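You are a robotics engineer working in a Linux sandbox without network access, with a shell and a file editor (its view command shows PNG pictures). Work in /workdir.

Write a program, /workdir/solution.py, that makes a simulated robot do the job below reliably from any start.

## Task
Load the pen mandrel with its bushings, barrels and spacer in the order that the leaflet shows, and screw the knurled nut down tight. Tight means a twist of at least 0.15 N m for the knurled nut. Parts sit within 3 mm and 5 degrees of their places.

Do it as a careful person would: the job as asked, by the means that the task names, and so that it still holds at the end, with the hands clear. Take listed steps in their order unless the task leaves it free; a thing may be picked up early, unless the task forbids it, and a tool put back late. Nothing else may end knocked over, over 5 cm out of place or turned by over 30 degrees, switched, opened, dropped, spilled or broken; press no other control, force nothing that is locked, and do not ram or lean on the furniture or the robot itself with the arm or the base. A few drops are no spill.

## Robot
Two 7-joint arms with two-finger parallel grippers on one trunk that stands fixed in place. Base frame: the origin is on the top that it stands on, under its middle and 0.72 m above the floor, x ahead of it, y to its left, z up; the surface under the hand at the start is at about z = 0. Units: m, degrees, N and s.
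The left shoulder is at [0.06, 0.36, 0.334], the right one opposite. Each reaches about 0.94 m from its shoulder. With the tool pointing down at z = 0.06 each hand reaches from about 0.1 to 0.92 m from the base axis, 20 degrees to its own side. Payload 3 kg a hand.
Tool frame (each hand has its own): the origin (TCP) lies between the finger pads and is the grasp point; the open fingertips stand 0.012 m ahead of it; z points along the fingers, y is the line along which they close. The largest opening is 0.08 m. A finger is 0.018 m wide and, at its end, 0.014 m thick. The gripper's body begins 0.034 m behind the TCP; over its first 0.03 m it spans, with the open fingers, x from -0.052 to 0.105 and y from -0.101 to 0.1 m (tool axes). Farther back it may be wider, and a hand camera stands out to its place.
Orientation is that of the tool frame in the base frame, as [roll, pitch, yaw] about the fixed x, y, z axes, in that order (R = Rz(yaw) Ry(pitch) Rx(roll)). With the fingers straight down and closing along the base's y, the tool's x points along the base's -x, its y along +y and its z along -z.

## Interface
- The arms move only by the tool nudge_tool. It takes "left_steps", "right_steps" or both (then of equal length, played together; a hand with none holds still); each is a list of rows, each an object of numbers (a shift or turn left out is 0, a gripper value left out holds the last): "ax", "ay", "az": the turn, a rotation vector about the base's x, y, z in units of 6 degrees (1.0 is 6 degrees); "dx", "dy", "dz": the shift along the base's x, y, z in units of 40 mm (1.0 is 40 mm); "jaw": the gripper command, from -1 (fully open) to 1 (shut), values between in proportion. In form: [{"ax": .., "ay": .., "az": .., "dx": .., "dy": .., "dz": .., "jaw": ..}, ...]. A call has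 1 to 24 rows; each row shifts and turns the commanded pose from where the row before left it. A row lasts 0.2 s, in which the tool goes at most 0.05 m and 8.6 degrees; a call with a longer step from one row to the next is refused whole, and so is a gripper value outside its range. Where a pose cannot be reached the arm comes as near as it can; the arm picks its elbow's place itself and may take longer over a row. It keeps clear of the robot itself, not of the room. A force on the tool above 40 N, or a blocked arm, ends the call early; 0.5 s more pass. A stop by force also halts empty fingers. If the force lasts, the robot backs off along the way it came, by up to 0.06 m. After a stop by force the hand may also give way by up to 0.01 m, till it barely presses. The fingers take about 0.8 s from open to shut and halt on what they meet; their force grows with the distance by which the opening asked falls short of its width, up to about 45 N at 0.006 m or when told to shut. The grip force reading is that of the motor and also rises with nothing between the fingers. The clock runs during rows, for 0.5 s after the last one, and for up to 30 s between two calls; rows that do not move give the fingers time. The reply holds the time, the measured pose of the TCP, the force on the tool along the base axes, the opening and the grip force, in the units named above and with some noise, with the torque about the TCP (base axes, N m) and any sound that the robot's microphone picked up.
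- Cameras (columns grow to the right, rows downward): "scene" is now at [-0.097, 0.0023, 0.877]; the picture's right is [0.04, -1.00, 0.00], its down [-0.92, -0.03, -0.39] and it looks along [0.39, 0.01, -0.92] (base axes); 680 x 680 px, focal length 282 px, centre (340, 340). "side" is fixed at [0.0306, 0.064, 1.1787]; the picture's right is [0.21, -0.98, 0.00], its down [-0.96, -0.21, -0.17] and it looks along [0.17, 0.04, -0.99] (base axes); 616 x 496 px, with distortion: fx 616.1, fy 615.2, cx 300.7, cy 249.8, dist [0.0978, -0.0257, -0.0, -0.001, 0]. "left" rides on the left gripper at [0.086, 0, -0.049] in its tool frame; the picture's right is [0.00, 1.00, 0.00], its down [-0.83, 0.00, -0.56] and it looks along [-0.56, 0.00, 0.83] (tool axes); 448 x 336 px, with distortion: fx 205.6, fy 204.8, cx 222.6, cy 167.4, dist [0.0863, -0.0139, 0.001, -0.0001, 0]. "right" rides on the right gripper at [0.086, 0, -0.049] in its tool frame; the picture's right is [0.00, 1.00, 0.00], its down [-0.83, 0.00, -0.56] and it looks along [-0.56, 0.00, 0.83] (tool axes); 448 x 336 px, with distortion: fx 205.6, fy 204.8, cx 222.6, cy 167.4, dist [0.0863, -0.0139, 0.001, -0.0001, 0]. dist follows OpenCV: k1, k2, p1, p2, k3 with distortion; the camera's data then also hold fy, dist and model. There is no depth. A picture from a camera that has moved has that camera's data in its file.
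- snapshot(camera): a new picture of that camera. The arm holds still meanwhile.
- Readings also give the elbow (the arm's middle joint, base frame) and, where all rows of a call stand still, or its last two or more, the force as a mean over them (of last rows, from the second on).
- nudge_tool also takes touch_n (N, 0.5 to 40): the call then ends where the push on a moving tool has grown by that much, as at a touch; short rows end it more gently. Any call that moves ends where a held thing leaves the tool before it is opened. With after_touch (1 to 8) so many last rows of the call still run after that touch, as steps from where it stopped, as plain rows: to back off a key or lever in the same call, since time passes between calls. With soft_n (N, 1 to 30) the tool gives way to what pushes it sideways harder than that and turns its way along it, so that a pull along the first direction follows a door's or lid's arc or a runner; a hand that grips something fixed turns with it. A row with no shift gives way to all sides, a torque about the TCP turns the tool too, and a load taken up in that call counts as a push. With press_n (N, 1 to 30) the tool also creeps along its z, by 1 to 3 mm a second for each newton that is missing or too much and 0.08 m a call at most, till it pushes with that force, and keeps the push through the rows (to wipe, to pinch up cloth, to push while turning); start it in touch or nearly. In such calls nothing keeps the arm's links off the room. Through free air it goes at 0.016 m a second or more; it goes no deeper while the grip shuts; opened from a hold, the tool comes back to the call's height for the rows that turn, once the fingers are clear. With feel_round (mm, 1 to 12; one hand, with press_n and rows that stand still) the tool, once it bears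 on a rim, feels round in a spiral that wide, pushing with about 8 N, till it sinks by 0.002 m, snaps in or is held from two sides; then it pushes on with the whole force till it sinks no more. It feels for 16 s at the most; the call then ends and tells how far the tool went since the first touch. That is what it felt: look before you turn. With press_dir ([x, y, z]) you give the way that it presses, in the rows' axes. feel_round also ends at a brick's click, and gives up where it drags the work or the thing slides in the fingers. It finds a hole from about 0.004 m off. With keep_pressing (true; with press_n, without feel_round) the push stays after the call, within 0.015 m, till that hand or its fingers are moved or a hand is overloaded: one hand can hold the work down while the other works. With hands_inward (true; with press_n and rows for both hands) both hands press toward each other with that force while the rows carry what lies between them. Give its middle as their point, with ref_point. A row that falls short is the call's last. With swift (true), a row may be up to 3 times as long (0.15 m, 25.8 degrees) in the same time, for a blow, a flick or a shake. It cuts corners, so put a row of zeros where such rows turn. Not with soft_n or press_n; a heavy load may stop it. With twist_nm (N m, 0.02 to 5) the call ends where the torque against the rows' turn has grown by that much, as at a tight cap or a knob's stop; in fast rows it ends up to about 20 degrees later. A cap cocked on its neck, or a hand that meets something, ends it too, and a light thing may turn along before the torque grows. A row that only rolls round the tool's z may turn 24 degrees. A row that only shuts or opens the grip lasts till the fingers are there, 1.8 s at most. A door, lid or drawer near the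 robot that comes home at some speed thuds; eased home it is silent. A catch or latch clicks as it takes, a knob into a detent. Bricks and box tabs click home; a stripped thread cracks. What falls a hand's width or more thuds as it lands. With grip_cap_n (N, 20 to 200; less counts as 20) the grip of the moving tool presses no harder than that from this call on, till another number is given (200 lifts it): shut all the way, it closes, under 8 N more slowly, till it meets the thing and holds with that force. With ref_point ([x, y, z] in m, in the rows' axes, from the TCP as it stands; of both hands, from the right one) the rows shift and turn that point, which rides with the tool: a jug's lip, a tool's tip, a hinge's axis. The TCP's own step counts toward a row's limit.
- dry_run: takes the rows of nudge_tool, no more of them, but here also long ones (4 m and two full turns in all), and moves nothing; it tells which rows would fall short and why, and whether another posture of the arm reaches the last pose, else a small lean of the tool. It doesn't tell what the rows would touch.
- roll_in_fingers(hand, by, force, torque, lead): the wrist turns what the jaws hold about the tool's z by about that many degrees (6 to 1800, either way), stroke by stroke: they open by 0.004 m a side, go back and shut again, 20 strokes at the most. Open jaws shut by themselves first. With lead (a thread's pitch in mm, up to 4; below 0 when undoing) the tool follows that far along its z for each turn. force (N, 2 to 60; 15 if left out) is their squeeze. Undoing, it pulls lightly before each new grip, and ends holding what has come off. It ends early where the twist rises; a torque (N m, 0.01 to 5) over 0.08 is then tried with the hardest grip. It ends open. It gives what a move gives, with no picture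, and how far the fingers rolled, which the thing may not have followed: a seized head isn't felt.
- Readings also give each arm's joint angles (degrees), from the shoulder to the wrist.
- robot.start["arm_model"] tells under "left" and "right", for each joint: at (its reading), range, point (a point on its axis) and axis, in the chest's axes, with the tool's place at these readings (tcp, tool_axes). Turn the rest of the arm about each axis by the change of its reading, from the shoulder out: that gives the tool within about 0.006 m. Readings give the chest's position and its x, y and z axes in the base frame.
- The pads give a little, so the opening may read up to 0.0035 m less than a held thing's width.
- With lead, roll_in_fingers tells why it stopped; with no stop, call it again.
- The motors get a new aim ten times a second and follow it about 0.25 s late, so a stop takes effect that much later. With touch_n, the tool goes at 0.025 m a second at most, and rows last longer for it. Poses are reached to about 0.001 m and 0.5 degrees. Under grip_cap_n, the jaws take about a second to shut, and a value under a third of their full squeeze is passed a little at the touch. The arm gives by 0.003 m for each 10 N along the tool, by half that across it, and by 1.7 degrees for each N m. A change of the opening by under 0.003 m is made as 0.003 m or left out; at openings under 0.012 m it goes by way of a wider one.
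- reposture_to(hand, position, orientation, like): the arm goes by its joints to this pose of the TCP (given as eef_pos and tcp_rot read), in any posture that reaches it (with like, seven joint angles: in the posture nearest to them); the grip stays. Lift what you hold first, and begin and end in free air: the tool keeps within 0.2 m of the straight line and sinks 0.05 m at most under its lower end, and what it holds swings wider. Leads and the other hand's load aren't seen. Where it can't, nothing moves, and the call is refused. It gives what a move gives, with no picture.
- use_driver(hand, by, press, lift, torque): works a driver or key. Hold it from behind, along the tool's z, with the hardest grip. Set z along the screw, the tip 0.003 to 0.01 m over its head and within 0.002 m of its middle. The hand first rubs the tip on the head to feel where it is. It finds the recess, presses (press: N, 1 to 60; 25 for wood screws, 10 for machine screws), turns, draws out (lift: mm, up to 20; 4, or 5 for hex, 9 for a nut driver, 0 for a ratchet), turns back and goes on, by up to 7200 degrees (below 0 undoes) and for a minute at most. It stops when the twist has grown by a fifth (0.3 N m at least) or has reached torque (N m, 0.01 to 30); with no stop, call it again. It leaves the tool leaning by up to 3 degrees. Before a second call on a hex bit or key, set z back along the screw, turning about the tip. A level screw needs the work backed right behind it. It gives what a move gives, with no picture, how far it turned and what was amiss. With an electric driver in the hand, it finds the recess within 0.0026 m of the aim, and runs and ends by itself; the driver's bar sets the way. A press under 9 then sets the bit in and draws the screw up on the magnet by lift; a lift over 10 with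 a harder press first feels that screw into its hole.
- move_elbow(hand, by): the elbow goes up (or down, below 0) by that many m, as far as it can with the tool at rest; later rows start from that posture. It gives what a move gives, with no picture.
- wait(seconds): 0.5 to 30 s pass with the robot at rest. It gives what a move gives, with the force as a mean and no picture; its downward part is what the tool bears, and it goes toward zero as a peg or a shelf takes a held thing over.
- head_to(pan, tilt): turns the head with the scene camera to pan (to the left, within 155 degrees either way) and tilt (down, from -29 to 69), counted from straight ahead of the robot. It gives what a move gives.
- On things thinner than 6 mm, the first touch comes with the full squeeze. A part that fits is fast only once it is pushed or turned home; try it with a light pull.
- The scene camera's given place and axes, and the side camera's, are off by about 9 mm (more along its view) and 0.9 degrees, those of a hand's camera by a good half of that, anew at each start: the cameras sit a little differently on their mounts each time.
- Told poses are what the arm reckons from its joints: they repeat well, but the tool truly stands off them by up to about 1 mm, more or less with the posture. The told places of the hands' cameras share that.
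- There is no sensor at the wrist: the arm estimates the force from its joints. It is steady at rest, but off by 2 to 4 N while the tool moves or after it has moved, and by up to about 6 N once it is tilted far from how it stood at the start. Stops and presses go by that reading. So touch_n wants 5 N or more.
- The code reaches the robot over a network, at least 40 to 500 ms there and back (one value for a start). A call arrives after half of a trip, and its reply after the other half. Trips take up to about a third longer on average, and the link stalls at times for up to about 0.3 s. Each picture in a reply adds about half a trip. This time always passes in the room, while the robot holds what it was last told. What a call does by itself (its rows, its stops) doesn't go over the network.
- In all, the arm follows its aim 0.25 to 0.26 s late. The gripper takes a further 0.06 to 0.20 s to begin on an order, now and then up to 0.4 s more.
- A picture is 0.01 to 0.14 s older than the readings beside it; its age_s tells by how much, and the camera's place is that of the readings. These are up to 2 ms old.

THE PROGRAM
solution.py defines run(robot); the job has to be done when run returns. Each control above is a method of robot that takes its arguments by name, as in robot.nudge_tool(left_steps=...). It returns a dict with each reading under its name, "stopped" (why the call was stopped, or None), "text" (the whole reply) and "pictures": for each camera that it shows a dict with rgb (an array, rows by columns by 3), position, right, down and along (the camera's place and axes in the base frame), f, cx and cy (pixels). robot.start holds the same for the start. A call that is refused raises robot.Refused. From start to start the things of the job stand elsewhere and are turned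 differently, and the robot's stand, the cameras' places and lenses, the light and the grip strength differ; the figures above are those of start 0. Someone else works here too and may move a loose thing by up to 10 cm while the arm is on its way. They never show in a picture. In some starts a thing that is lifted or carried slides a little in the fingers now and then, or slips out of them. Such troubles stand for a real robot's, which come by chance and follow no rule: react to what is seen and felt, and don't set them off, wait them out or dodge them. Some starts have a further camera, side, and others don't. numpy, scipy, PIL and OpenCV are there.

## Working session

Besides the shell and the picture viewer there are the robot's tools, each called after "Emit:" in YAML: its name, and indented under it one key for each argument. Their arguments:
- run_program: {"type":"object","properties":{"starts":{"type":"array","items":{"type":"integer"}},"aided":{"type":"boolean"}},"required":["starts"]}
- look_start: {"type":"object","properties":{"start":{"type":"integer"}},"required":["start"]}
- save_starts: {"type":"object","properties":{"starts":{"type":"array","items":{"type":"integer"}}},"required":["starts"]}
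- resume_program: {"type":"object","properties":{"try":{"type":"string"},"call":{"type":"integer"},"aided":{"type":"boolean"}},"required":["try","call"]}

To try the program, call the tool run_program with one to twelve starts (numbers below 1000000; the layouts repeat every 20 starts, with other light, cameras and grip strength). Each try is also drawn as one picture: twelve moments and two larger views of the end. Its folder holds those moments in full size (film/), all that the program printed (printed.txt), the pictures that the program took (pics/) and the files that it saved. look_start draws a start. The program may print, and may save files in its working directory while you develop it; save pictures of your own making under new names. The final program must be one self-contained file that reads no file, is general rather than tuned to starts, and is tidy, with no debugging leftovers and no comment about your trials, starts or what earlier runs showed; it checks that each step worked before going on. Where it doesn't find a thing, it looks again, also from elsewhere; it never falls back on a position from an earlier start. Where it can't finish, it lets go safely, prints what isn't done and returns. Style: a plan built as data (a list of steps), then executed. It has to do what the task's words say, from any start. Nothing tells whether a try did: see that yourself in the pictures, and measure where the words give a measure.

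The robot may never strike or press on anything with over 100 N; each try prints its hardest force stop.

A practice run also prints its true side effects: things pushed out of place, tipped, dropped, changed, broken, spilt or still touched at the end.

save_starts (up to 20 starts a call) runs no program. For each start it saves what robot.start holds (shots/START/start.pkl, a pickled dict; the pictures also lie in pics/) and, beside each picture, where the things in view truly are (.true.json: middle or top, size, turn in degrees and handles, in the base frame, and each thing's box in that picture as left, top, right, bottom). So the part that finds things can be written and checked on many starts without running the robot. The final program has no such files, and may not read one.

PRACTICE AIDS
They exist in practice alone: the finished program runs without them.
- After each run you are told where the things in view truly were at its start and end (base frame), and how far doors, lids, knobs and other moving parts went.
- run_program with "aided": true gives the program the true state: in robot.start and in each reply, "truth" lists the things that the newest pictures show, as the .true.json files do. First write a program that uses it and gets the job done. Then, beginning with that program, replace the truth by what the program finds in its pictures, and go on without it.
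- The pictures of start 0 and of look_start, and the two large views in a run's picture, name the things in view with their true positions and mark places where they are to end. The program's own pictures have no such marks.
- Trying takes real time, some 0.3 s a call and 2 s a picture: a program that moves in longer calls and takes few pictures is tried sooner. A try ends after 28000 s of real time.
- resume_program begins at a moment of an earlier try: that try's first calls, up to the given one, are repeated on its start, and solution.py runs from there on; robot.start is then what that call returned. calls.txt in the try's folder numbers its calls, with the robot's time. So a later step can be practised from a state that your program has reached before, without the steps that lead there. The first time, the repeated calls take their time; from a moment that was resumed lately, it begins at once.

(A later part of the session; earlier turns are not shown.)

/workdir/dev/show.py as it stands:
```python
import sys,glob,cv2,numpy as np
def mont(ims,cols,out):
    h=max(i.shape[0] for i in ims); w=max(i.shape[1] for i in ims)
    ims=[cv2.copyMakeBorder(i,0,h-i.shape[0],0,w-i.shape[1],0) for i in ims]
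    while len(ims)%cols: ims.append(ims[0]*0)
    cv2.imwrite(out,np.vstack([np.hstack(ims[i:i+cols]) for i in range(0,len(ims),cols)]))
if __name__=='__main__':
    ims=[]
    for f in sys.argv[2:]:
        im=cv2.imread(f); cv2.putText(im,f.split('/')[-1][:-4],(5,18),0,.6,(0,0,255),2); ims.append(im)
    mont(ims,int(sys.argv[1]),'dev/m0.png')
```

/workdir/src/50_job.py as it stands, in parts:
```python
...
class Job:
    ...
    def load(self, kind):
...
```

Emit:
run_program:
  starts: [0,1]
  aided: true

```text
start 0: the program crashed; ended at 275 s after 167 calls; force stops 0; side effects: none; picture: runs/008_start0/film.png
truly, at the start (base frame, m): steel bushing middle [0.161, 0.152, 0.007], turned -148.0 degrees; long walnut barrel middle [0.128, -0.167, 0.027], turned 45.0 degrees; brass bushing middle [0.317, 0.338, 0.006], turned -6.0 degrees; short maple barrel middle [0.124, 0.26, 0.021], turned -130.0 degrees; steel bushing middle [0.334, 0.101, 0.007], turned -31.0 degrees; mandrel spacer middle [0.325, -0.069, 0.006], turned 131.0 degrees; knurled nut middle [0.174, -0.065, 0.007], turned -161.0 degrees; ash turning square middle [0.655, -0.07, 0.62], turned -85.0 degrees
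truly, at the end (base frame, m): steel bushing middle [0.161, 0.152, 0.007], turned -148.0 degrees; long walnut barrel middle [0.128, -0.167, 0.027], turned 45.0 degrees; brass bushing middle [0.317, 0.338, 0.006], turned -6.0 degrees; short maple barrel middle [0.124, 0.26, 0.021], turned -130.0 degrees; steel bushing middle [0.381, 0.015, 0.007], turned -151.0 degrees; mandrel spacer middle [0.325, -0.069, 0.006], turned 131.0 degrees; knurled nut middle [0.174, -0.065, 0.007], turned -161.0 degrees; pen mandrel leaflet middle [0.594, 0.052, 0.133], turned -93.0 degrees
nts)
    ~~~~~~^^^^^^^^^^^^^^^^^
  File "solution.py", line 887, in load
    self.fetch(kind)
    ~~~~~~~~~~^^^^^^
  File "solution.py", line 857, in fetch
    self.go_back(self.loader, self.at_rod.hover, self.at_rod.posture)
    ~~~~~~~~~~~~^^^^^^^^^^^^^^^^^^^^^^^^^^^^^^^^^^^^^^^^^^^^^^^^^^^^^
  File "solution.py", line 680, in go_back
    arm.travel(hover, posture)
    ~~~~~~~~~~^^^^^^^^^^^^^^^^
  File "solution.py", line 549, in travel
    self.swivel(posture)
    ~~~~~~~~~~~^^^^^^^^^
  File "solution.py", line 539, in swivel
    stopped = self.control("reposture_to", like=like.tolist(), **place)["stopped"]
              ~~~~~~~~~~~~^^^^^^^^^^^^^^^^^^^^^^^^^^^^^^^^^^^^^^^^^^^^^
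  File "solution.py", line 490, in control
    reply = self.link.call(name, hand=self.side, **arguments)
  File "solution.py", line 976, in call
    r=_call(self,control,**a); h=a.get('hand') or ('left' if 'left_steps' in a else 'right'); DEV['n']+=1; DEV['last']=r
  File "solution.py", line 431, in call
    raise Trouble(f"{control} was refused: {refusal}") from refusal
<run_path>.Trouble: reposture_to was refused: it found no way there; nothing moved

During handling of the above exception, another exception occurred:

Traceback (most recent call last):
  File "solution.py", line 1006, in run
    try: _run(robot)
         ~~~~^^^^^^^
  File "solution.py", line 959, in run
    job.recover()
    ~~~~~~~~~~~^^
  File "solution.py", line 1038, in recover
    if self.held: self.put_down(self.loader if self.loader.trail else self.other(self.loader),0)
                  ~~~~~~~~~~~~~^^^^^^^^^^^^^^^^^^^^^^^^^^^^^^^^^^^^^^^^^^^^^^^^^^^^^^^^^^^^^^^^^
  File "solution.py", line 811, in put_down
    self.go(arm, reach)
    ~~~~~~~^^^^^^^^^^^^
  File "solution.py", line 673, in go
    arm.travel(reach.hover, reach.posture)
    ~~~~~~~~~~^^^^^^^^^^^^^^^^^^^^^^^^^^^^
  File "solution.py", line 547, in travel
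    self.move(hover, self.chain.shoulder)
    ~~~~~~~~~^^^^^^^^^^^^^^^^^^^^^^^^^^^^
  File "solution.py", line 517, in move
    raise Trouble(f"the {self.side} hand did not get where it was sent: {stopped}")
<run_path>.Trouble: the right hand did not get where it was sent: stopped in row 8 (right hand): the held thing left the tool; the commanded pose is now the measured one

start 1: the program ran to its end; ended at 359 s after 211 calls; force stops 0; side effects: none; picture: runs/008_start1/film.png
truly, at the start (base frame, m): steel bushing middle [0.221, 0.095, 0.007], turned 120.0 degrees; long walnut barrel middle [0.252, -0.184, 0.027], turned -16.0 degrees; brass bushing middle [0.207, -0.113, 0.006], turned -118.0 degrees; short maple barrel middle [0.149, 0.195, 0.021], turned 140.0 degrees; steel bushing middle [0.322, -0.18, 0.007], turned -118.0 degrees; mandrel spacer middle [0.144, -0.18, 0.006], turned 37.0 degrees; knurled nut middle [0.305, -0.219, 0.007], turned 180.0 degrees; ash turning square middle [0.605, -0.22, 0.62], turned -85.0 degrees; cherry turning square middle [0.605, 0.03, 0.62], turned -94.0 degrees; oak turning square middle [0.605, -0.05, 0.62], turned -91.0 degrees; cedar turning square middle [0.605, -0.14, 0.62], turned -88.0 degrees; pen mandrel leaflet middle [0.571, -0.113, 0.133], turned -91.0 degrees
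truly, at the end (base frame, m): 
034 t 319.1 
  188 repo r go_back [360.0, -480.3, 380.2] [179.8, -0.1, 160.1] F [-0.7, -1.0, -0.5] Tz 0.18 w 0.034 t 320.0 
  189 repo r go_back [360.2, -480.3, 380.4] [179.8, -0.1, 160.1] F [-0.9, -0.9, -0.6] Tz 0.19 w 0.034 t 320.9 
  190 repo r go_back [359.7, -480.1, 380.3] [179.9, 0.0, 160.2] F [-1.0, -0.2, -0.1] Tz 0.01 w 0.034 t 326.3 
  191 repo r go_back [359.6, -480.2, 380.2] [179.9, 0.0, 160.1] F [-0.5, 0.2, 0.2] Tz 0.02 w 0.034 t 327.2 
  192 repo r go_back [359.8, -479.9, 379.8] [179.9, -0.1, 160.1] F [-0.7, 0.7, 0.2] Tz 0.08 w 0.034 t 328.6 
  193 nudg l go [149.0, -25.2, 254.0] [-179.8, -30.2, 89.9] F [-1.0, -1.2, 0.3] Tz -0.13 w 0.0796 t 333.1 
      plan left look_at 68 ([0.316, 0.057, 0.255, -60.0, 10.0], 'gap 88 merit -2') 0.2s
  195 nudg l go [316.4, 58.4, 254.4] [-179.8, -9.8, 119.9] F [-2.3, -0.4, 2.9] Tz -0.02 w 0.0796 t 335.6 
      plan left look_at 68 ([0.362, 0.228, 0.255, -60.0, 30.0], 'gap 68 merit -1') 0.3s
  197 nudg l go [362.5, 228.6, 254.3] [-180.0, -30.0, 120.0] F [-0.6, -2.1, 0.1] Tz -0.13 w 0.0796 t 337.9 
      plan left look_at 68 ([0.202, 0.187, 0.255, -30.0, 30.0], 'gap 103 merit -0') 0.2s
  199 nudg l go [202.0, 187.3, 254.4] [-179.9, -29.9, 150.1] F [-1.4, -0.2, 1.4] Tz -0.21 w 0.0796 t 340.4 
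  201 nudg r scan [359.6, -479.9, 379.9] [179.9, -0.1, 160.1] F [-0.4, 1.1, 0.5] Tz 0.03 w 0.0799 t 341.9 
      plan right look_at 68 ([0.151, 0.024, 0.255, 90.0, 30.0], 'gap 38 merit -0') 0.2s
      plan left go_back 1 ([0.36, 0.48, 0.38, 20.0, 0.0], 'gap 90 merit -1') 0.0s
  202 nudg l go_back [359.9, 480.8, 379.4] [-180.0, 0.0, -159.9] F [-0.6, 1.2, 2.2] Tz -0.05 w 0.0796 t 345.2 
  203 nudg r go [150.4, 23.9, 255.6] [-179.7, -30.0, -90.0] F [-0.8, 0.6, 0.6] Tz 0.32 w 0.0799 t 349.7 
  204 repo r go [151.0, 24.0, 254.9] [-179.8, -30.0, -90.1] F [-1.2, 0.0, 1.3] Tz 0.38 w 0.0799 t 351.0 
      plan right look_at 68 ([0.363, 0.02, 0.255, 60.0, 30.0], 'gap 70 merit -0') 0.3s
  206 nudg r go [363.2, 20.0, 254.6] [179.7, -30.1, -119.8] F [-1.3, 0.0, -0.3] Tz 0.31 w 0.0799 t 353.7 
      plan right look_at 68 ([0.363, -0.23, 0.255, 60.0, 30.0], 'gap 70 merit -0') 0.3s
  208 nudg r go [363.1, -230.2, 255.1] [179.7, -30.0, -119.8] F [0.9, 0.1, 0.7] Tz 0.04 w 0.0799 t 356.6 
      plan right look_at 68 ([0.193, -0.18, 0.255, 60.0, 30.0], 'gap 94 merit -0') 0.2s
  210 nudg r go [193.6, -179.9, 254.6] [-179.8, -29.9, -120.0] F [0.3, 0.1, 0.0] Tz 0.16 w 0.0799 t 359.1 
      parts []
not done: load the long walnut barrel
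real s 234
```

```bash
cd /workdir; cut -c1-260 runs/008_start0/printed.txt | grep -v "^  File\|^    [ ~a-z]*[(^]" | sed -n 1,400p | awk 'NR<12 || NR>85' | cut -c1-200 | head -130
```

```text
STEP park the arms
    1 nudg l park_both [360.2, 480.2, 379.2] [179.9, -0.1, -159.8] F [-2.1, 1.2, -0.5] Tz -0.13 w 0.08 t 1.4 
    2 repo l park_both [359.9, 480.1, 379.6] [-180.0, 0.3, -159.9] F [0.3, -0.2, -1.5] Tz -0.19 w 0.08 t 2.9 
    3 repo l park_both [359.9, 480.2, 380.2] [179.9, 0.0, -159.8] F [-2.2, 0.0, 0.0] Tz -0.06 w 0.08 t 4.3 
    4 nudg r park_both [359.9, -480.5, 379.8] [179.9, 0.0, 159.8] F [1.9, 0.5, -0.5] Tz -0.07 w 0.08 t 6.1 
    5 repo r park_both [359.8, -479.9, 379.8] [179.9, -0.1, 159.9] F [1.3, 2.3, -1.0] Tz -0.03 w 0.08 t 7.5 
    6 repo r park_both [360.0, -479.4, 380.2] [179.9, -0.1, 159.9] F [0.5, 1.7, -0.9] Tz -0.02 w 0.08 t 8.8 
STEP find the mandrel and the leaflet
    7 head r find_mandrel [359.9, -479.5, 380.2] [179.9, -0.1, 159.9] F [0.5, 1.7, -0.9] Tz -0.02 w 0.08 t 9.9 
STEP calibrate the hands' cameras
      plan left calibrate 42 ([0.228, 0.161, 0.255, -159.884, 0.0], 'gap 68 merit -4') 0.3s
   76 nudg r go_back [359.1, -479.9, 379.4] [-179.9, 0.1, 159.9] F [3.0, 2.5, -0.9] Tz 0.02 w 0.0256 t 130.5 
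   77 repo r go_back [359.9, -479.9, 380.5] [-179.9, 0.2, 159.9] F [2.2, 2.1, -0.8] Tz -0.04 w 0.0256 t 131.3 
   78 repo r go_back [359.7, -479.9, 380.4] [-179.9, 0.1, 159.9] F [2.4, 2.0, -2.0] Tz -0.06 w 0.0256 t 132.2 
   79 repo r go_back [359.7, -480.4, 379.8] [-179.8, 0.0, 160.0] F [1.4, 1.5, -0.1] Tz -0.08 w 0.0256 t 137.4 
   80 repo r go_back [359.7, -480.3, 379.8] [-179.8, 0.0, 160.0] F [1.1, 1.8, 0.1] Tz -0.08 w 0.0256 t 138.4 
   81 repo r go_back [360.0, -479.5, 379.9] [-179.8, -0.1, 159.8] F [1.6, 2.6, 0.5] Tz 0.07 w 0.0256 t 139.7 
   82 nudg l go [150.8, -24.7, 254.8] [-180.0, -30.1, 89.8] F [-0.4, -0.4, -1.8] Tz -0.08 w 0.08 t 144.1 
   83 repo l go [150.1, -24.5, 254.8] [-179.9, -30.1, 89.9] F [-0.9, -0.6, -0.8] Tz -0.06 w 0.08 t 145.0 
      plan left look_at 68 ([0.292, 0.034, 0.255, -30.0, 10.0], 'gap 79 merit -2') 0.2s
   85 nudg l go [291.0, 33.9, 254.1] [-179.8, -10.0, 150.0] F [-1.4, 0.5, -0.5] Tz -0.13 w 0.08 t 148.2 
   86 repo l go [291.4, 34.1, 254.5] [-179.8, -10.0, 149.9] F [-1.1, 1.2, -0.2] Tz -0.1 w 0.08 t 149.1 
      plan left look_at 68 ([0.362, 0.229, 0.255, -60.0, 30.0], 'gap 63 merit -1') 0.3s
   88 nudg l go [362.0, 229.4, 254.9] [-179.8, -29.9, 119.7] F [-0.8, 0.3, -1.0] Tz -0.05 w 0.08 t 151.6 
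      plan left look_at 68 ([0.201, 0.188, 0.255, -30.0, 30.0], 'gap 81 merit -0') 0.2s
   90 nudg l go [201.6, 188.3, 254.5] [179.8, -30.1, 149.9] F [-1.9, 1.1, -1.4] Tz -0.25 w 0.08 t 153.9 
   92 nudg r scan [360.0, -479.8, 379.9] [-179.8, 0.0, 159.8] F [0.4, 1.9, -0.4] Tz 0.07 w 0.0796 t 155.3 
      plan right look_at 68 ([0.16, 0.022, 0.255, 60.0, 30.0], 'gap 52 merit -1') 0.2s
      plan left go_back 1 ([0.36, 0.48, 0.38, 20.0, 0.0], 'gap 87 merit -1') 0.1s
   93 nudg l go_back [360.2, 480.3, 379.9] [179.9, -0.1, -160.1] F [-0.4, -0.7, -2.0] Tz -0.21 w 0.08 t 158.6 
   94 nudg r go [159.9, 21.8, 255.8] [-179.8, -30.0, -119.9] F [1.4, -0.4, 1.6] Tz -0.12 w 0.0796 t 163.2 
      plan right look_at 68 ([0.36, 0.022, 0.255, 60.0, 30.0], 'gap 73 merit -0') 0.3s
   96 nudg r go [360.2, 21.7, 255.8] [-179.9, -30.0, -120.0] F [1.8, 0.4, -0.9] Tz -0.11 w 0.0796 t 165.7 
      plan right look_at 68 ([0.36, -0.228, 0.255, 60.0, 30.0], 'gap 73 merit -1') 0.3s
   98 nudg r go [359.9, -228.1, 255.8] [-179.9, -30.0, -120.0] F [3.6, 0.7, -0.6] Tz -0.14 w 0.0796 t 168.6 
      plan right look_at 68 ([0.19, -0.178, 0.255, 60.0, 30.0], 'gap 66 merit -1') 0.2s
  100 nudg r go [190.6, -178.0, 256.0] [-179.8, -30.0, -120.0] F [1.0, 1.3, 1.4] Tz -0.12 w 0.0796 t 171.0 
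      parts [('steel', [0.161, 0.152, 0.007], -148.0, 0.0), ('long ', [0.128, -0.167, 0.027], 45.0, 0.0), ('brass', [0.317, 0.338, 0.006], -6.0, 0.0), ('short', [0.124, 0.26, 0.021], -130.0, 0.0), ('s
      plan right straight_reach 72 ([0.161, 0.152, 0.014, 220.0, 0.0], 'gap 21 merit -4') 0.2s
      plan right straight_reach 72 ([0.38, 0.014, 0.014, 50.0, 0.0], 'gap 42 merit -1') 0.3s
  102 nudg r go [380.2, 14.1, 256.4] [179.9, -0.2, -130.0] F [-0.1, -1.6, 0.1] Tz 0.05 w 0.0796 t 174.4 
  103 repo r go [380.1, 14.2, 254.5] [-180.0, -0.1, -129.9] F [2.0, 2.3, 0.1] Tz 0.09 w 0.0796 t 175.9 
  104 nudg r pick [380.1, 14.1, 254.7] [179.9, -0.1, -129.9] F [2.0, 2.3, 0.3] Tz 0.05 w 0.0262 t 177.3 
  106 nudg r pick [380.2, 14.0, 103.4] [179.9, 0.0, -129.9] F [2.3, 0.4, 0.8] Tz 0.02 w 0.0262 t 179.2 
  108 nudg r pick [380.0, 13.5, 48.4] [179.9, -0.1, -129.9] F [1.9, 1.5, 1.1] Tz 0.08 w 0.0262 t 180.6 
  110 nudg r pick touch_n=12 [380.1, 13.9, 13.6] [179.9, 0.0, -129.9] F [1.0, 1.9, -0.6] Tz 0.21 w 0.0262 t 183.0 
  111 nudg r pick [380.1, 13.8, 13.6] [179.9, 0.0, -129.9] F [1.0, 1.9, -0.5] Tz 0.21 w 0.0116 t 184.2 
  112 nudg r pick [380.2, 14.1, 254.9] [179.9, -0.1, -129.9] F [1.4, 2.1, -1.7] Tz -0.14 w 0.0116 t 187.1 
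      plan right go_back 1 ([0.25, 0.15, 0.255, 90.0, 0.0], 'gap 54 merit -1') 0.0s
  113 nudg r go_back [249.8, 149.6, 254.1] [-179.9, 0.1, -90.0] F [2.4, 1.7, 0.0] Tz -0.13 w 0.0116 t 189.1 
  114 repo r go_back [250.2, 149.4, 254.6] [-179.9, 0.0, -90.1] F [2.5, -0.3, -1.2] Tz -0.02 w 0.0116 t 190.1 
TROUBLE reposture_to was refused: it found no way there; nothing moved
  115 wait r recover [250.0, 149.5, 254.7] [-179.9, 0.1, -90.1] F [2.5, -0.3, -1.2] Tz -0.01 w 0.0116 t 192.8 
      plan right put_down 270 ([0.38, 0.015, 0.014, 45.0, 0.0], 'gap 42 merit -0') 0.4s
  116 nudg r go [379.8, 14.9, 254.7] [-180.0, 0.2, -135.0] F [1.3, 0.5, 0.0] Tz -0.05 w 0.0116 t 195.5 
  117 nudg r put_down [379.8, 15.0, 28.6] [-180.0, 0.0, -134.9] F [1.0, 2.9, -0.9] Tz 0.02 w 0.0116 t 197.9 
  118 nudg r put_down touch_n=8 [380.0, 15.1, 13.9] [-180.0, -0.1, -134.9] F [0.7, 0.5, -1.1] Tz 0.05 w 0.0116 t 199.3 
  119 nudg r let_go [380.1, 15.1, 13.9] [-180.0, -0.1, -134.9] F [0.7, 0.5, -1.0] Tz 0.05 w 0.0256 t 200.3 
  120 nudg r put_down [380.0, 14.6, 74.0] [-180.0, 0.0, -134.9] F [1.9, 0.5, -0.7] Tz -0.13 w 0.0256 t 202.0 
  122 nudg r put_down [380.1, 14.7, 255.0] [-179.9, 0.0, -134.9] F [1.6, 2.2, 0.6] Tz -0.1 w 0.0256 t 204.1 
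      parts [('steel', [0.161, 0.152, 0.007], -148.0, 0.0), ('long ', [0.128, -0.167, 0.027], 45.0, 0.0), ('brass', [0.317, 0.338, 0.006], -6.0, 0.0), ('short', [0.124, 0.26, 0.021], -130.0, 0.0), ('s
  124 nudg l scan [360.7, 479.9, 379.8] [179.9, -0.1, -160.1] F [0.3, -0.4, -1.5] Tz -0.17 w 0.08 t 205.1 
      plan left look_at 68 ([0.15, -0.024, 0.255, -90.0, 30.0], 'gap 38 merit -0') 0.3s
      plan right go_back 1 ([0.36, -0.48, 0.38, -20.0, 0.0], 'gap 78 merit -1') 0.0s
  125 nudg r go_back [359.9, -479.7, 378.9] [-179.9, 0.1, 160.0] F [2.4, 1.8, 0.0] Tz -0.04 w 0.0256 t 209.6 
  126 repo r go_back [359.9, -479.8, 380.0] [-180.0, 0.1, 160.1] F [1.7, 1.8, -0.3] Tz -0.11 w 0.0256 t 210.5 
  127 repo r go_back [359.8, -480.0, 380.0] [-179.9, 0.1, 160.0] F [1.3, 2.1, -0.7] Tz -0.07 w 0.0256 t 211.3 
  128 repo r go_back [359.5, -479.9, 380.1] [-180.0, 0.0, 159.9] F [1.8, 2.2, -0.8] Tz -0.04 w 0.0256 t 217.2 
  129 repo r go_back [359.7, -479.9, 380.1] [-179.9, 0.0, 159.9] F [1.9, 1.8, 0.0] Tz -0.05 w 0.0256 t 218.1 
  130 repo r go_back [359.8, -479.7, 380.2] [-179.9, 0.0, 159.9] F [2.4, 1.2, -1.0] Tz 0.03 w 0.0256 t 219.4 
  131 nudg l go [150.4, -24.5, 255.7] [179.9, -29.9, 89.9] F [-2.6, 1.2, -0.4] Tz -0.35 w 0.08 t 223.8 
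  132 repo l go [150.2, -24.5, 255.5] [180.0, -29.9, 90.0] F [-2.9, 1.1, -1.1] Tz -0.36 w 0.08 t 224.7 
      plan left look_at 68 ([0.292, 0.034, 0.255, -30.0, 10.0], 'gap 79 merit -2') 0.2s
  134 nudg l go [291.7, 33.8, 255.5] [179.9, -10.1, 150.2] F [-1.1, 1.7, -1.7] Tz -0.04 w 0.08 t 227.9 
      plan left look_at 68 ([0.362, 0.229, 0.255, -60.0, 30.0], 'gap 63 merit -1') 0.3s
  136 nudg l go [361.9, 229.1, 255.5] [-179.6, -29.8, 119.9] F [-1.0, 0.4, 0.1] Tz -0.14 w 0.08 t 230.3 
      plan left look_at 68 ([0.192, 0.179, 0.255, -60.0, 30.0], 'gap 74 merit -0') 0.2s
  138 nudg l go [191.9, 178.5, 255.0] [-180.0, -29.9, 120.1] F [-2.1, 0.0, -1.0] Tz -0.26 w 0.08 t 232.7 
  140 nudg r scan [359.8, -480.2, 380.2] [-179.9, 0.0, 159.9] F [1.9, 0.6, -1.6] Tz -0.06 w 0.0796 t 234.6 
      plan right look_at 68 ([0.16, 0.022, 0.255, 60.0, 30.0], 'gap 51 merit -1') 0.2s
      plan left go_back 1 ([0.36, 0.48, 0.38, 20.0, 0.0], 'gap 87 merit -1') 0.0s
  141 nudg l go_back [359.3, 479.9, 380.2] [-179.9, 0.0, -160.1] F [-1.6, 0.2, -1.2] Tz -0.29 w 0.08 t 238.2 
  142 nudg r go [160.2, 22.4, 254.1] [179.9, -30.1, -119.7] F [1.1, 1.1, 1.5] Tz 0.06 w 0.0796 t 242.7 
      plan right look_at 68 ([0.36, 0.022, 0.255, 60.0, 30.0], 'gap 73 merit -0') 0.3s
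  144 nudg r go [360.2, 21.4, 254.6] [180.0, -30.1, -120.0] F [2.0, 1.5, -0.1] Tz -0.02 w 0.0796 t 245.2 
      plan right look_at 68 ([0.36, -0.228, 0.255, 60.0, 30.0], 'gap 73 merit -1') 0.3s
  146 nudg r go [360.2, -228.2, 254.1] [-179.9, -30.1, -119.9] F [0.8, 1.9, -0.3] Tz 0.0 w 0.0796 t 248.1 
      plan right look_at 68 ([0.19, -0.178, 0.255, 60.0, 30.0], 'gap 66 merit -1') 0.2s
  148 nudg r go [190.1, -178.1, 253.8] [-179.8, -30.1, -120.0] F [1.5, 1.3, 0.6] Tz -0.15 w 0.0796 t 250.4 
      parts [('steel', [0.161, 0.152, 0.007], -148.0, 0.0), ('long ', [0.128, -0.167, 0.027], 45.0, 0.0), ('brass', [0.317, 0.338, 0.006], -6.0, 0.0), ('short', [0.124, 0.26, 0.021], -130.0, 0.0), ('s
      plan right straight_reach 72 ([0.161, 0.152, 0.014, 220.0, 0.0], 'gap 21 merit -4') 0.2s
      plan right straight_reach 72 ([0.38, 0.015, 0.014, 50.0, 0.0], 'gap 42 merit -1') 0.3s
  150 nudg r go [380.1, 15.7, 253.9] [-180.0, -0.2, -129.9] F [1.4, -0.5, -0.6] Tz 0.0 w 0.0796 t 253.9 
  151 repo r go [379.7, 14.8, 255.2] [-179.8, 0.1, -129.9] F [2.2, 1.9, -1.6] Tz 0.0 w 0.0796 t 255.3 
  152 nudg r pick [380.1, 15.0, 254.8] [-179.8, 0.1, -129.9] F [2.3, 1.9, -1.1] Tz -0.05 w 0.0256 t 256.8 
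  154 nudg r pick [379.8, 15.4, 104.0] [-179.9, 0.1, -129.9] F [1.9, 0.4, 0.0] Tz 0.14 w 0.0256 t 258.6 
  156 nudg r pick [380.2, 14.8, 49.2] [-179.9, 0.1, -129.9] F [0.2, -0.1, 0.0] Tz 0.13 w 0.0256 t 259.9 
  158 nudg r pick touch_n=12 [380.0, 14.6, 14.0] [-179.9, 0.1, -129.9] F [1.1, 0.5, 0.3] Tz 0.11 w 0.0256 t 262.3 
  159 nudg r pick [380.0, 14.6, 14.0] [-179.9, 0.1, -129.9] F [1.2, 0.4, 0.5] Tz 0.1 w 0.012 t 263.4 
  160 nudg r pick [379.4, 15.1, 255.3] [-179.8, 0.1, -129.9] F [3.0, 0.6, -0.2] Tz -0.09 w 0.012 t 266.2 
      plan right go_back 1 ([0.25, 0.15, 0.255, 90.0, 0.0], 'gap 54 merit -1') 0.0s
  161 nudg r go_back [249.7, 149.6, 255.1] [180.0, 0.3, -90.1] F [1.6, 0.5, -1.3] Tz -0.12 w 0.012 t 268.2 
  162 repo r go_back [250.5, 149.8, 254.6] [180.0, -0.2, -90.2] F [1.7, -1.1, -1.4] Tz 0.02 w 0.012 t 269.2 
TROUBLE reposture_to was refused: it found no way there; nothing moved
  163 wait r recover [250.4, 149.9, 254.7] [180.0, -0.2, -90.2] F [1.7, -1.2, -1.3] Tz 0.02 w 0.012 t 271.9 
      plan right put_down 270 ([0.38, 0.015, 0.015, 45.0, 0.0], 'gap 42 merit -0') 0.4s
  164 nudg r go [379.9, 14.5, 254.5] [-179.8, 0.0, -134.9] F [0.3, -0.2, -1.5] Tz 0.07 w 0.0 t 274.9 heard: thud | stopped in row 8 (right hand): the held thing left the tool; the commanded pose is no
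real s 197
Traceback (most recent call last):
Refused: it found no way there; nothing moved

The above exception was the direct cause of the following exception:

Traceback (most recent call last):
<run_path>.Trouble: reposture_to was refused: it found no way there; nothing moved

During handling of the above exception, another exception occurred:

Traceback (most recent call last):
```

```bash
cd /workdir; grep -n "STEP\|TROUBLE\|stopped\|HELD\|parts\|seat\|heard" runs/008_start1/printed.txt | cut -c1-300; python -c "
import pickle
d=pickle.load(open('runs/008_start1/views.pkl','rb'));print([ (v['n'],len(v['truth'])) for v in d['views']])"
```

```text
1:STEP park the arms
7:STEP find the mandrel and the leaflet
9:STEP calibrate the hands' cameras
57:      parts [('steel', [0.221, 0.095, 0.007], 120.0, 0.0), ('long ', [0.252, -0.184, 0.027], -16.0, 0.0), ('brass', [0.207, -0.113, 0.006], -118.0, 0.0), ('short', [0.149, 0.195, 0.021], 140.0, 0.0), ('steel', [0.322, -0.18, 0.007], -118.0, 0.0), ('space', [0.144, -0.18, 0.006], 37.0, 0.0), ('knu
58:STEP load the steel bushing
73:      HELD [0.2, 0.0, 0.248] 119.0 0 off model mm [ 0.3  0.4 -0.8]
78:   seat gap 0.11139999999999997
79:   71 nudg l let_go [200.2, 0.3, 159.8] [-180.0, 0.1, 89.9] F [-1.5, 1.0, 1.9] Tz 0.15 w 0.0258 t 123.7 heard: thud
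82:STEP load the long walnut barrel
103:      parts [('brass', [0.207, -0.113, 0.006], -118.0, 0.0), ('short', [0.149, 0.195, 0.021], 140.0, 0.0), ('steel', [0.322, -0.18, 0.007], -118.0, 0.0), ('space', [0.144, -0.18, 0.006], 37.0, 0.0), ('knurl', [0.305, -0.219, 0.007], 180.0, 0.0), ('long ', [0.359, 0.018, 0.027], 60.0, 0.0)]
118:  110 nudg l go_back [296.5, 4.1, 256.2] [179.7, 0.2, 127.0] F [-0.8, 1.2, 0.8] Tz -0.09 w 0.0 t 183.1 heard: thud | stopped in row 4 (left hand): the held thing left the tool; the commanded pose is now the measured one
119:TROUBLE the left hand did not get where it was sent: stopped in row 4 (left hand): the held thing left the tool; the commanded pose is now the measured one
143:      parts [('long ', [0.3, -0.016, 0.011], 137.0, 90.0), ('brass', [0.207, -0.113, 0.006], -118.0, 0.0), ('short', [0.149, 0.195, 0.021], 140.0, 0.0), ('steel', [0.322, -0.18, 0.007], -118.0, 0.0), ('space', [0.144, -0.18, 0.006], 37.0, 0.0), ('knurl', [0.305, -0.219, 0.007], 180.0, 0.0)]
150:  140 nudg r pick touch_n=12 [310.7, -26.7, 32.7] [-179.9, -40.2, 136.8] F [-0.4, 0.6, -0.5] Tz -0.13 w 0.0401 t 235.1 stopped in row 4 (right hand): the force on the tool changed by as much as was asked; the commanded pose now lies on the row's line, as far along as the tool got
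151:TROUBLE the right hand did not get where it was sent: stopped in row 4 (right hand): the force on the tool changed by as much as was asked; the commanded pose now lies on the row's line, as far along as the tool got
181:      parts [('long ', [0.3, -0.016, 0.011], 236.0, 90.0), ('brass', [0.207, -0.113, 0.006], -118.0, 0.0), ('short', [0.149, 0.195, 0.021], 140.0, 0.0), ('steel', [0.322, -0.18, 0.007], -118.0, 0.0), ('space', [0.144, -0.18, 0.006], 37.0, 0.0), ('knurl', [0.305, -0.219, 0.007], 180.0, 0.0)]
198:      parts [('brass', [0.207, -0.113, 0.006], -118.0, 0.0), ('short', [0.149, 0.195, 0.021], 140.0, 0.0), ('steel', [0.322, -0.18, 0.007], -118.0, 0.0), ('space', [0.144, -0.18, 0.006], 37.0, 0.0), ('knurl', [0.305, -0.219, 0.007], 180.0, 0.0)]
199:TROUBLE no long walnut barrel is to be seen
229:      parts []
[(11, 8), (14, 8), (17, 8), (20, 8), (24, 7), (26, 10), (28, 10), (30, 8), (36, 9), (39, 9), (42, 9), (45, 8), (47, 9), (49, 8), (51, 8), (56, 9), (58, 9), (60, 9), (66, 9), (72, 9), (74, 9), (76, 9), (81, 8), (83, 8), (85, 8), (94, 8), (96, 10), (102, 11), (104, 9), (106, 9), (114, 8), (116, 9), (118, 8), (120, 8), (126, 7), (128, 10), (130, 10), (132, 8), (135, 11), (137, 8), (139, 8), (149, 8), (151, 9), (153, 9), (155, 8), (160, 7), (162, 10), (164, 10), (166, 8), (169, 10), (171, 8), (173, 8), (182, 0), (184, 0), (194, 0), (196, 0), (198, 0), (200, 0), (205, 0), (207, 0), (209, 0), (211, 0)]
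```

```bash
cd /workdir; sed -n 144,200p runs/008_start1/printed.txt | cut -c1-230; python -c "
import pickle,numpy as np,cv2,sys
sys.path.insert(0,'dev')
from show import mont
d=pickle.load(open('runs/008_start1/views.pkl','rb'))
V=[v for v in d['views'] if v['n'] in (135,137,139,171,173,182,184,194)]
ims=[]
for v in V:
    im=cv2.imdecode(v['png'],1)[:,:,::-1].copy(); cv2.putText(im,str(v['n']),(5,18),0,.6,(0,0,255),2); ims.append(im)
mont(ims,4,'dev/m0.png')
d=pickle.load(open('runs/008_start0/views.pkl','rb'))
for v in d['views']: print(v['n'],v['side'],v['who'],v['joints'][v['side']])
"
```

```text
      plan left move_aside 1155 ([0.293, -0.009, 0.014, -43.0, 0.0], 'gap 22 merit -38') 0.4s
      plan right move_aside 1155 ([0.307, -0.023, 0.016, -43.0, 40.0], 'gap 20 merit -9') 0.5s
  133 nudg r go [370.8, -81.5, 256.0] [-179.9, -40.2, 136.8] F [-0.1, 0.0, -0.2] Tz -0.08 w 0.0799 t 228.1 
  134 nudg r pick [370.7, -81.5, 256.0] [-179.9, -40.1, 136.8] F [0.0, 0.0, -0.2] Tz -0.06 w 0.0401 t 229.4 
  136 nudg r pick [332.6, -46.6, 112.9] [-179.9, -40.2, 136.8] F [0.0, -0.1, 1.1] Tz -0.09 w 0.0401 t 231.3 
  138 nudg r pick [318.0, -32.9, 58.0] [-179.9, -40.2, 136.8] F [-0.1, -0.5, 1.3] Tz -0.16 w 0.0401 t 232.8 
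  140 nudg r pick touch_n=12 [310.7, -26.7, 32.7] [-179.9, -40.2, 136.8] F [-0.4, 0.6, -0.5] Tz -0.13 w 0.0401 t 235.1 stopped in row 4 (right hand): the force on the tool changed by as much as was asked; the commanded pose now li
TROUBLE the right hand did not get where it was sent: stopped in row 4 (right hand): the force on the tool changed by as much as was asked; the commanded pose now lies on the row's line, as far along as the tool got
  141 wait r recover [310.7, -26.7, 32.8] [-179.9, -40.2, 136.8] F [-0.4, 0.6, -0.6] Tz -0.11 w 0.0401 t 237.8 
  142 nudg r recover [370.6, -82.1, 254.5] [180.0, -40.1, 136.8] F [0.3, 0.3, 0.2] Tz -0.12 w 0.0401 t 239.9 
  143 nudg l scan [359.7, 479.7, 379.6] [179.9, 0.0, -160.1] F [-1.0, 0.3, 2.1] Tz 0.18 w 0.0796 t 240.7 
      plan left look_at 68 ([0.15, -0.025, 0.255, -90.0, 30.0], 'gap 38 merit -0') 0.3s
      plan right go_back 1 None 0.0s
  144 nudg r go_back [193.8, -179.4, 256.3] [179.8, -29.6, -119.7] F [-0.2, -0.2, -1.1] Tz 0.07 w 0.0401 t 244.9 
      plan right go_back 1 ([0.36, -0.48, 0.38, -20.0, 0.0], 'gap 97 merit -0') 0.1s
  145 nudg r go_back [360.5, -480.0, 380.0] [180.0, 0.0, 160.2] F [-0.6, -0.6, 1.3] Tz 0.14 w 0.0401 t 248.4 
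  146 repo r go_back [359.8, -479.7, 380.1] [180.0, 0.0, 159.9] F [-0.7, -0.3, -0.4] Tz 0.16 w 0.0401 t 249.5 
  147 nudg l go [149.0, -25.4, 255.3] [179.7, -30.1, 90.1] F [-0.2, -2.4, 1.5] Tz -0.16 w 0.0796 t 253.9 
  148 repo l go [149.4, -25.2, 255.4] [179.8, -30.0, 90.1] F [-0.2, -2.5, 1.6] Tz -0.15 w 0.0796 t 254.8 
      plan left look_at 68 ([0.316, 0.057, 0.255, -60.0, 10.0], 'gap 88 merit -2') 0.2s
  150 nudg l go [316.2, 58.0, 254.9] [179.8, -10.1, 120.2] F [-0.5, -0.9, 1.6] Tz -0.01 w 0.0796 t 257.4 
      plan left look_at 68 ([0.362, 0.228, 0.255, -60.0, 30.0], 'gap 68 merit -1') 0.3s
  152 nudg l go [362.2, 228.5, 255.5] [-179.8, -29.9, 120.1] F [-1.1, -1.6, 0.3] Tz -0.13 w 0.0796 t 259.8 
      plan left look_at 68 ([0.202, 0.187, 0.255, -30.0, 30.0], 'gap 103 merit -0') 0.2s
  154 nudg l go [201.9, 187.5, 254.4] [179.8, -30.1, 150.3] F [-0.2, -0.6, 1.6] Tz 0.02 w 0.0796 t 262.0 
  156 nudg r scan [359.7, -479.8, 380.2] [180.0, 0.0, 159.9] F [-0.6, 0.1, -0.5] Tz 0.16 w 0.0799 t 263.5 
      plan right look_at 68 ([0.151, 0.024, 0.255, 90.0, 30.0], 'gap 39 merit -0') 0.2s
      plan left go_back 1 ([0.36, 0.48, 0.38, 20.0, 0.0], 'gap 90 merit -1') 0.0s
  157 nudg l go_back [359.6, 480.6, 379.6] [180.0, 0.0, -159.9] F [-1.2, 0.3, 3.2] Tz -0.01 w 0.0796 t 266.9 
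  158 nudg r go [150.9, 24.2, 254.2] [-179.8, -30.0, -89.9] F [-1.3, -0.4, 0.5] Tz 0.26 w 0.0799 t 271.3 
  159 repo r go [151.2, 24.3, 254.6] [-179.8, -29.9, -90.1] F [-1.2, -0.7, 0.2] Tz 0.25 w 0.0799 t 272.6 
      plan right look_at 68 ([0.363, 0.02, 0.255, 60.0, 30.0], 'gap 70 merit -0') 0.3s
  161 nudg r go [363.0, 19.5, 254.7] [180.0, -29.8, -120.1] F [-0.8, -0.4, 0.1] Tz 0.28 w 0.0799 t 275.3 
      plan right look_at 68 ([0.363, -0.23, 0.255, 60.0, 30.0], 'gap 70 merit -0') 0.3s
  163 nudg r go [363.0, -229.8, 254.5] [-180.0, -29.8, -120.0] F [-1.4, 0.0, -0.9] Tz 0.19 w 0.0799 t 278.2 
      plan right look_at 68 ([0.193, -0.18, 0.255, 60.0, 30.0], 'gap 95 merit -0') 0.2s
  165 nudg r go [192.7, -179.6, 255.2] [-179.9, -29.8, -120.1] F [-0.9, -0.1, 0.3] Tz 0.12 w 0.0799 t 280.7 
      parts [('long ', [0.3, -0.016, 0.011], 236.0, 90.0), ('brass', [0.207, -0.113, 0.006], -118.0, 0.0), ('short', [0.149, 0.195, 0.021], 140.0, 0.0), ('steel', [0.322, -0.18, 0.007], -118.0, 0.0), ('space', [0.144, -0.18, 0.006
      plan left move_aside 1155 ([0.306, -0.008, 0.016, 68.0, 40.0], 'gap 18 merit -14') 0.4s
      plan right move_aside 1155 ([0.306, -0.008, 0.016, 44.0, 40.0], 'gap 20 merit -11') 0.4s
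  167 nudg r go [367.6, 52.5, 254.9] [-179.9, -40.0, -136.2] F [-0.9, 0.2, 0.1] Tz 0.24 w 0.0799 t 284.9 
  168 nudg r pick [367.7, 52.5, 254.6] [-179.9, -40.0, -136.1] F [-0.9, 0.1, 0.2] Tz 0.23 w 0.0401 t 286.1 
  170 nudg r pick [330.4, 16.1, 111.8] [-179.9, -40.0, -136.2] F [-1.0, -0.7, -0.3] Tz 0.31 w 0.0401 t 288.0 
  172 nudg r pick [315.9, 2.7, 57.3] [-179.9, -40.0, -136.2] F [-0.7, 0.5, -0.3] Tz 0.26 w 0.0401 t 289.5 
  174 nudg r pick touch_n=12 [305.2, -7.8, 17.1] [-179.9, -40.0, -136.2] F [-0.5, -0.6, 1.1] Tz 0.27 w 0.0401 t 292.4 
  175 nudg r pick [305.2, -7.8, 17.1] [-179.9, -40.0, -136.2] F [-0.6, -0.6, 1.3] Tz 0.3 w 0.0211 t 293.6 
  176 nudg r pick [366.9, 52.8, 255.1] [-179.9, -40.0, -136.1] F [-0.6, 0.3, -2.2] Tz 0.11 w 0.0211 t 296.7 
      plan right put_down 270 ([0.362, 0.016, 0.039, 120.0, -40.0], 'gap 11 merit -11') 0.3s
  177 nudg r go [401.1, -51.9, 254.6] [179.7, 40.2, -60.4] F [-0.4, -0.1, 0.0] Tz -0.13 w 0.0211 t 301.1 
  178 nudg r put_down [364.2, 11.5, 53.1] [-180.0, 40.1, -60.1] F [-0.7, -0.5, 0.4] Tz -0.09 w 0.0211 t 303.5 
  179 nudg r put_down touch_n=8 [361.6, 16.0, 38.6] [-180.0, 40.1, -60.1] F [-1.3, 0.0, 0.5] Tz -0.06 w 0.0211 t 305.0 
  180 nudg r let_go [361.6, 16.0, 38.6] [-180.0, 40.1, -60.1] F [-1.3, 0.1, 0.6] Tz -0.07 w 0.034 t 306.1 
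  181 nudg r put_down [373.2, -2.9, 98.6] [-180.0, 40.1, -60.1] F [0.6, 0.1, -0.2] Tz -0.1 w 0.034 t 307.7 
  183 nudg r put_down [401.1, -51.9, 254.6] [-180.0, 40.1, -60.1] F [-0.2, 0.0, 0.5] Tz -0.07 w 0.034 t 309.8 
      parts [('brass', [0.207, -0.113, 0.006], -118.0, 0.0), ('short', [0.149, 0.195, 0.021], 140.0, 0.0), ('steel', [0.322, -0.18, 0.007], -118.0, 0.0), ('space', [0.144, -0.18, 0.006], 37.0, 0.0), ('knurl', [0.305, -0.219, 0.007
TROUBLE no long walnut barrel is to be seen
  185 wait r recover [401.1, -51.7, 254.5] [-180.0, 40.1, -60.1] F [-0.3, 0.0, 0.5] Tz -0.09 w 0.034 t 312.9 
12 left calibrate [ 87.5 -63.8 -41.5 171.  -39.3  70.8 -78.4]
15 left calibrate [ 74.  -46.2 -23.5 166.6 -19.8  68.7  -2.4]
18 left calibrate [ 55.  -48.6 -12.1 171.    0.3  60.9  67. ]
21 left look_at [ 88.5  -2.4  -9.1 130.9  -5.7  81.2  -8.3]
23 left look_at [ 75.1 -15.3 -21.9 144.7  -1.5  58.7  25.1]
25 left look_at [ 65.5 -18.8 -33.5 145.3 -22.1  80.  -14.6]
27 left look_at [ 67.  -37.1 -22.9 161.3  -3.   82.2  22.7]
33 right calibrate [-37.2 -18.  103.9 123.9  21.8  53.9  74.4]
36 right calibrate [-47.1 -10.8 115.2 124.5  12.5  51.7  11.1]
39 right calibrate [-56.4  -8.1 124.9 124.7   8.4  51.  -76.3]
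42 right calibrate [ -62.9   -7.   131.6  124.7    7.1   50.8 -165.1]
47 right look_at [-59.4   3.9 132.1 131.3   3.9  80.7  11.8]
49 right look_at [-75.5 -20.9 124.  111.4  10.1  86.8 -17.6]
51 right look_at [-126.9   42.5  128.   159.3   -4.1   60.2   74.8]
53 right look_at [-84.6  42.6 140.8 159.6 -19.8  87.9  17.8]
56 right pick [-21.5  28.6  85.6 124.8 -34.2  57.9 -86.8]
58 right pick [ -0.5  38.4  58.5 126.6 -50.4  43.3 -77.2]
60 right pick [  5.8  43.9  50.3 124.5 -57.1  39.3 -73.3]
72 right put_down [ -0.8  29.1  45.6 135.4 -43.3  30.7  34.7]
74 right put_down [-55.2  12.9 105.9 134.5 -16.4  50.4  16.4]
84 left look_at [ 90.6  -2.5 -11.1 131.2  -5.7  81.   -8.1]
87 left look_at [ 79.1 -16.1 -25.7 145.2  -3.   58.4  26.5]
89 left look_at [ 67.  -19.3 -34.8 145.6 -22.7  80.2 -14. ]
91 left look_at [ 67.4 -37.4 -23.3 161.5  -3.3  82.2  23.1]
95 right look_at [-14.2 -25.   82.2 130.   24.5  87.   -8.5]
97 right look_at [-63.1 -32.2 107.7 110.9  20.1  89.6 -26.4]
99 right look_at [-31.2 -33.7  61.  146.6  10.   76.  -45.8]
101 right look_at [ 1.000e-01 -5.580e+01  5.530e+01  1.584e+02  2.710e+01  9.280e+01
 -3.800e+01]
105 right pick [-19.6  -9.8  68.4 134.9  12.1  49.5  -9.6]
107 right pick [ -4.   24.2  49.8 137.  -35.9  32.   24.6]
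109 right pick [  4.5  31.7  39.2 134.5 -45.6  27.5  31.3]
121 right put_down [ -0.6  29.   45.2 135.5 -43.   30.3  34.6]
123 right put_down [-55.2  13.2 105.8 134.6 -16.7  50.3  16.7]
133 left look_at [ 91.8  -2.7 -12.3 131.3  -5.8  80.9  -8. ]
135 left look_at [ 78.6 -15.9 -25.2 145.   -3.   58.8  26.8]
137 left look_at [ 70.9 -20.2 -38.7 145.3 -23.5  80.9 -12.7]
139 left look_at [ 77.7 -35.9 -22.1 160.1 -11.2  84.3   7.2]
143 right look_at [-14.7 -24.5  82.6 130.1  24.5  86.7  -8.5]
145 right look_at [-63.3 -32.1 107.9 111.   20.1  89.5 -26.4]
147 right look_at [-31.4 -33.6  61.3 146.7  10.1  75.8 -45.7]
149 right look_at [  0.5 -55.2  55.2 158.6  27.   92.3 -37.6]
153 right pick [-18.8  -9.4  67.7 134.9  11.3  49.2  -8.8]
155 right pick [ -3.5  24.   49.5 136.9 -36.   32.   24.9]
157 right pick [  4.9  31.5  39.  134.4 -45.8  27.5  31.7]
```

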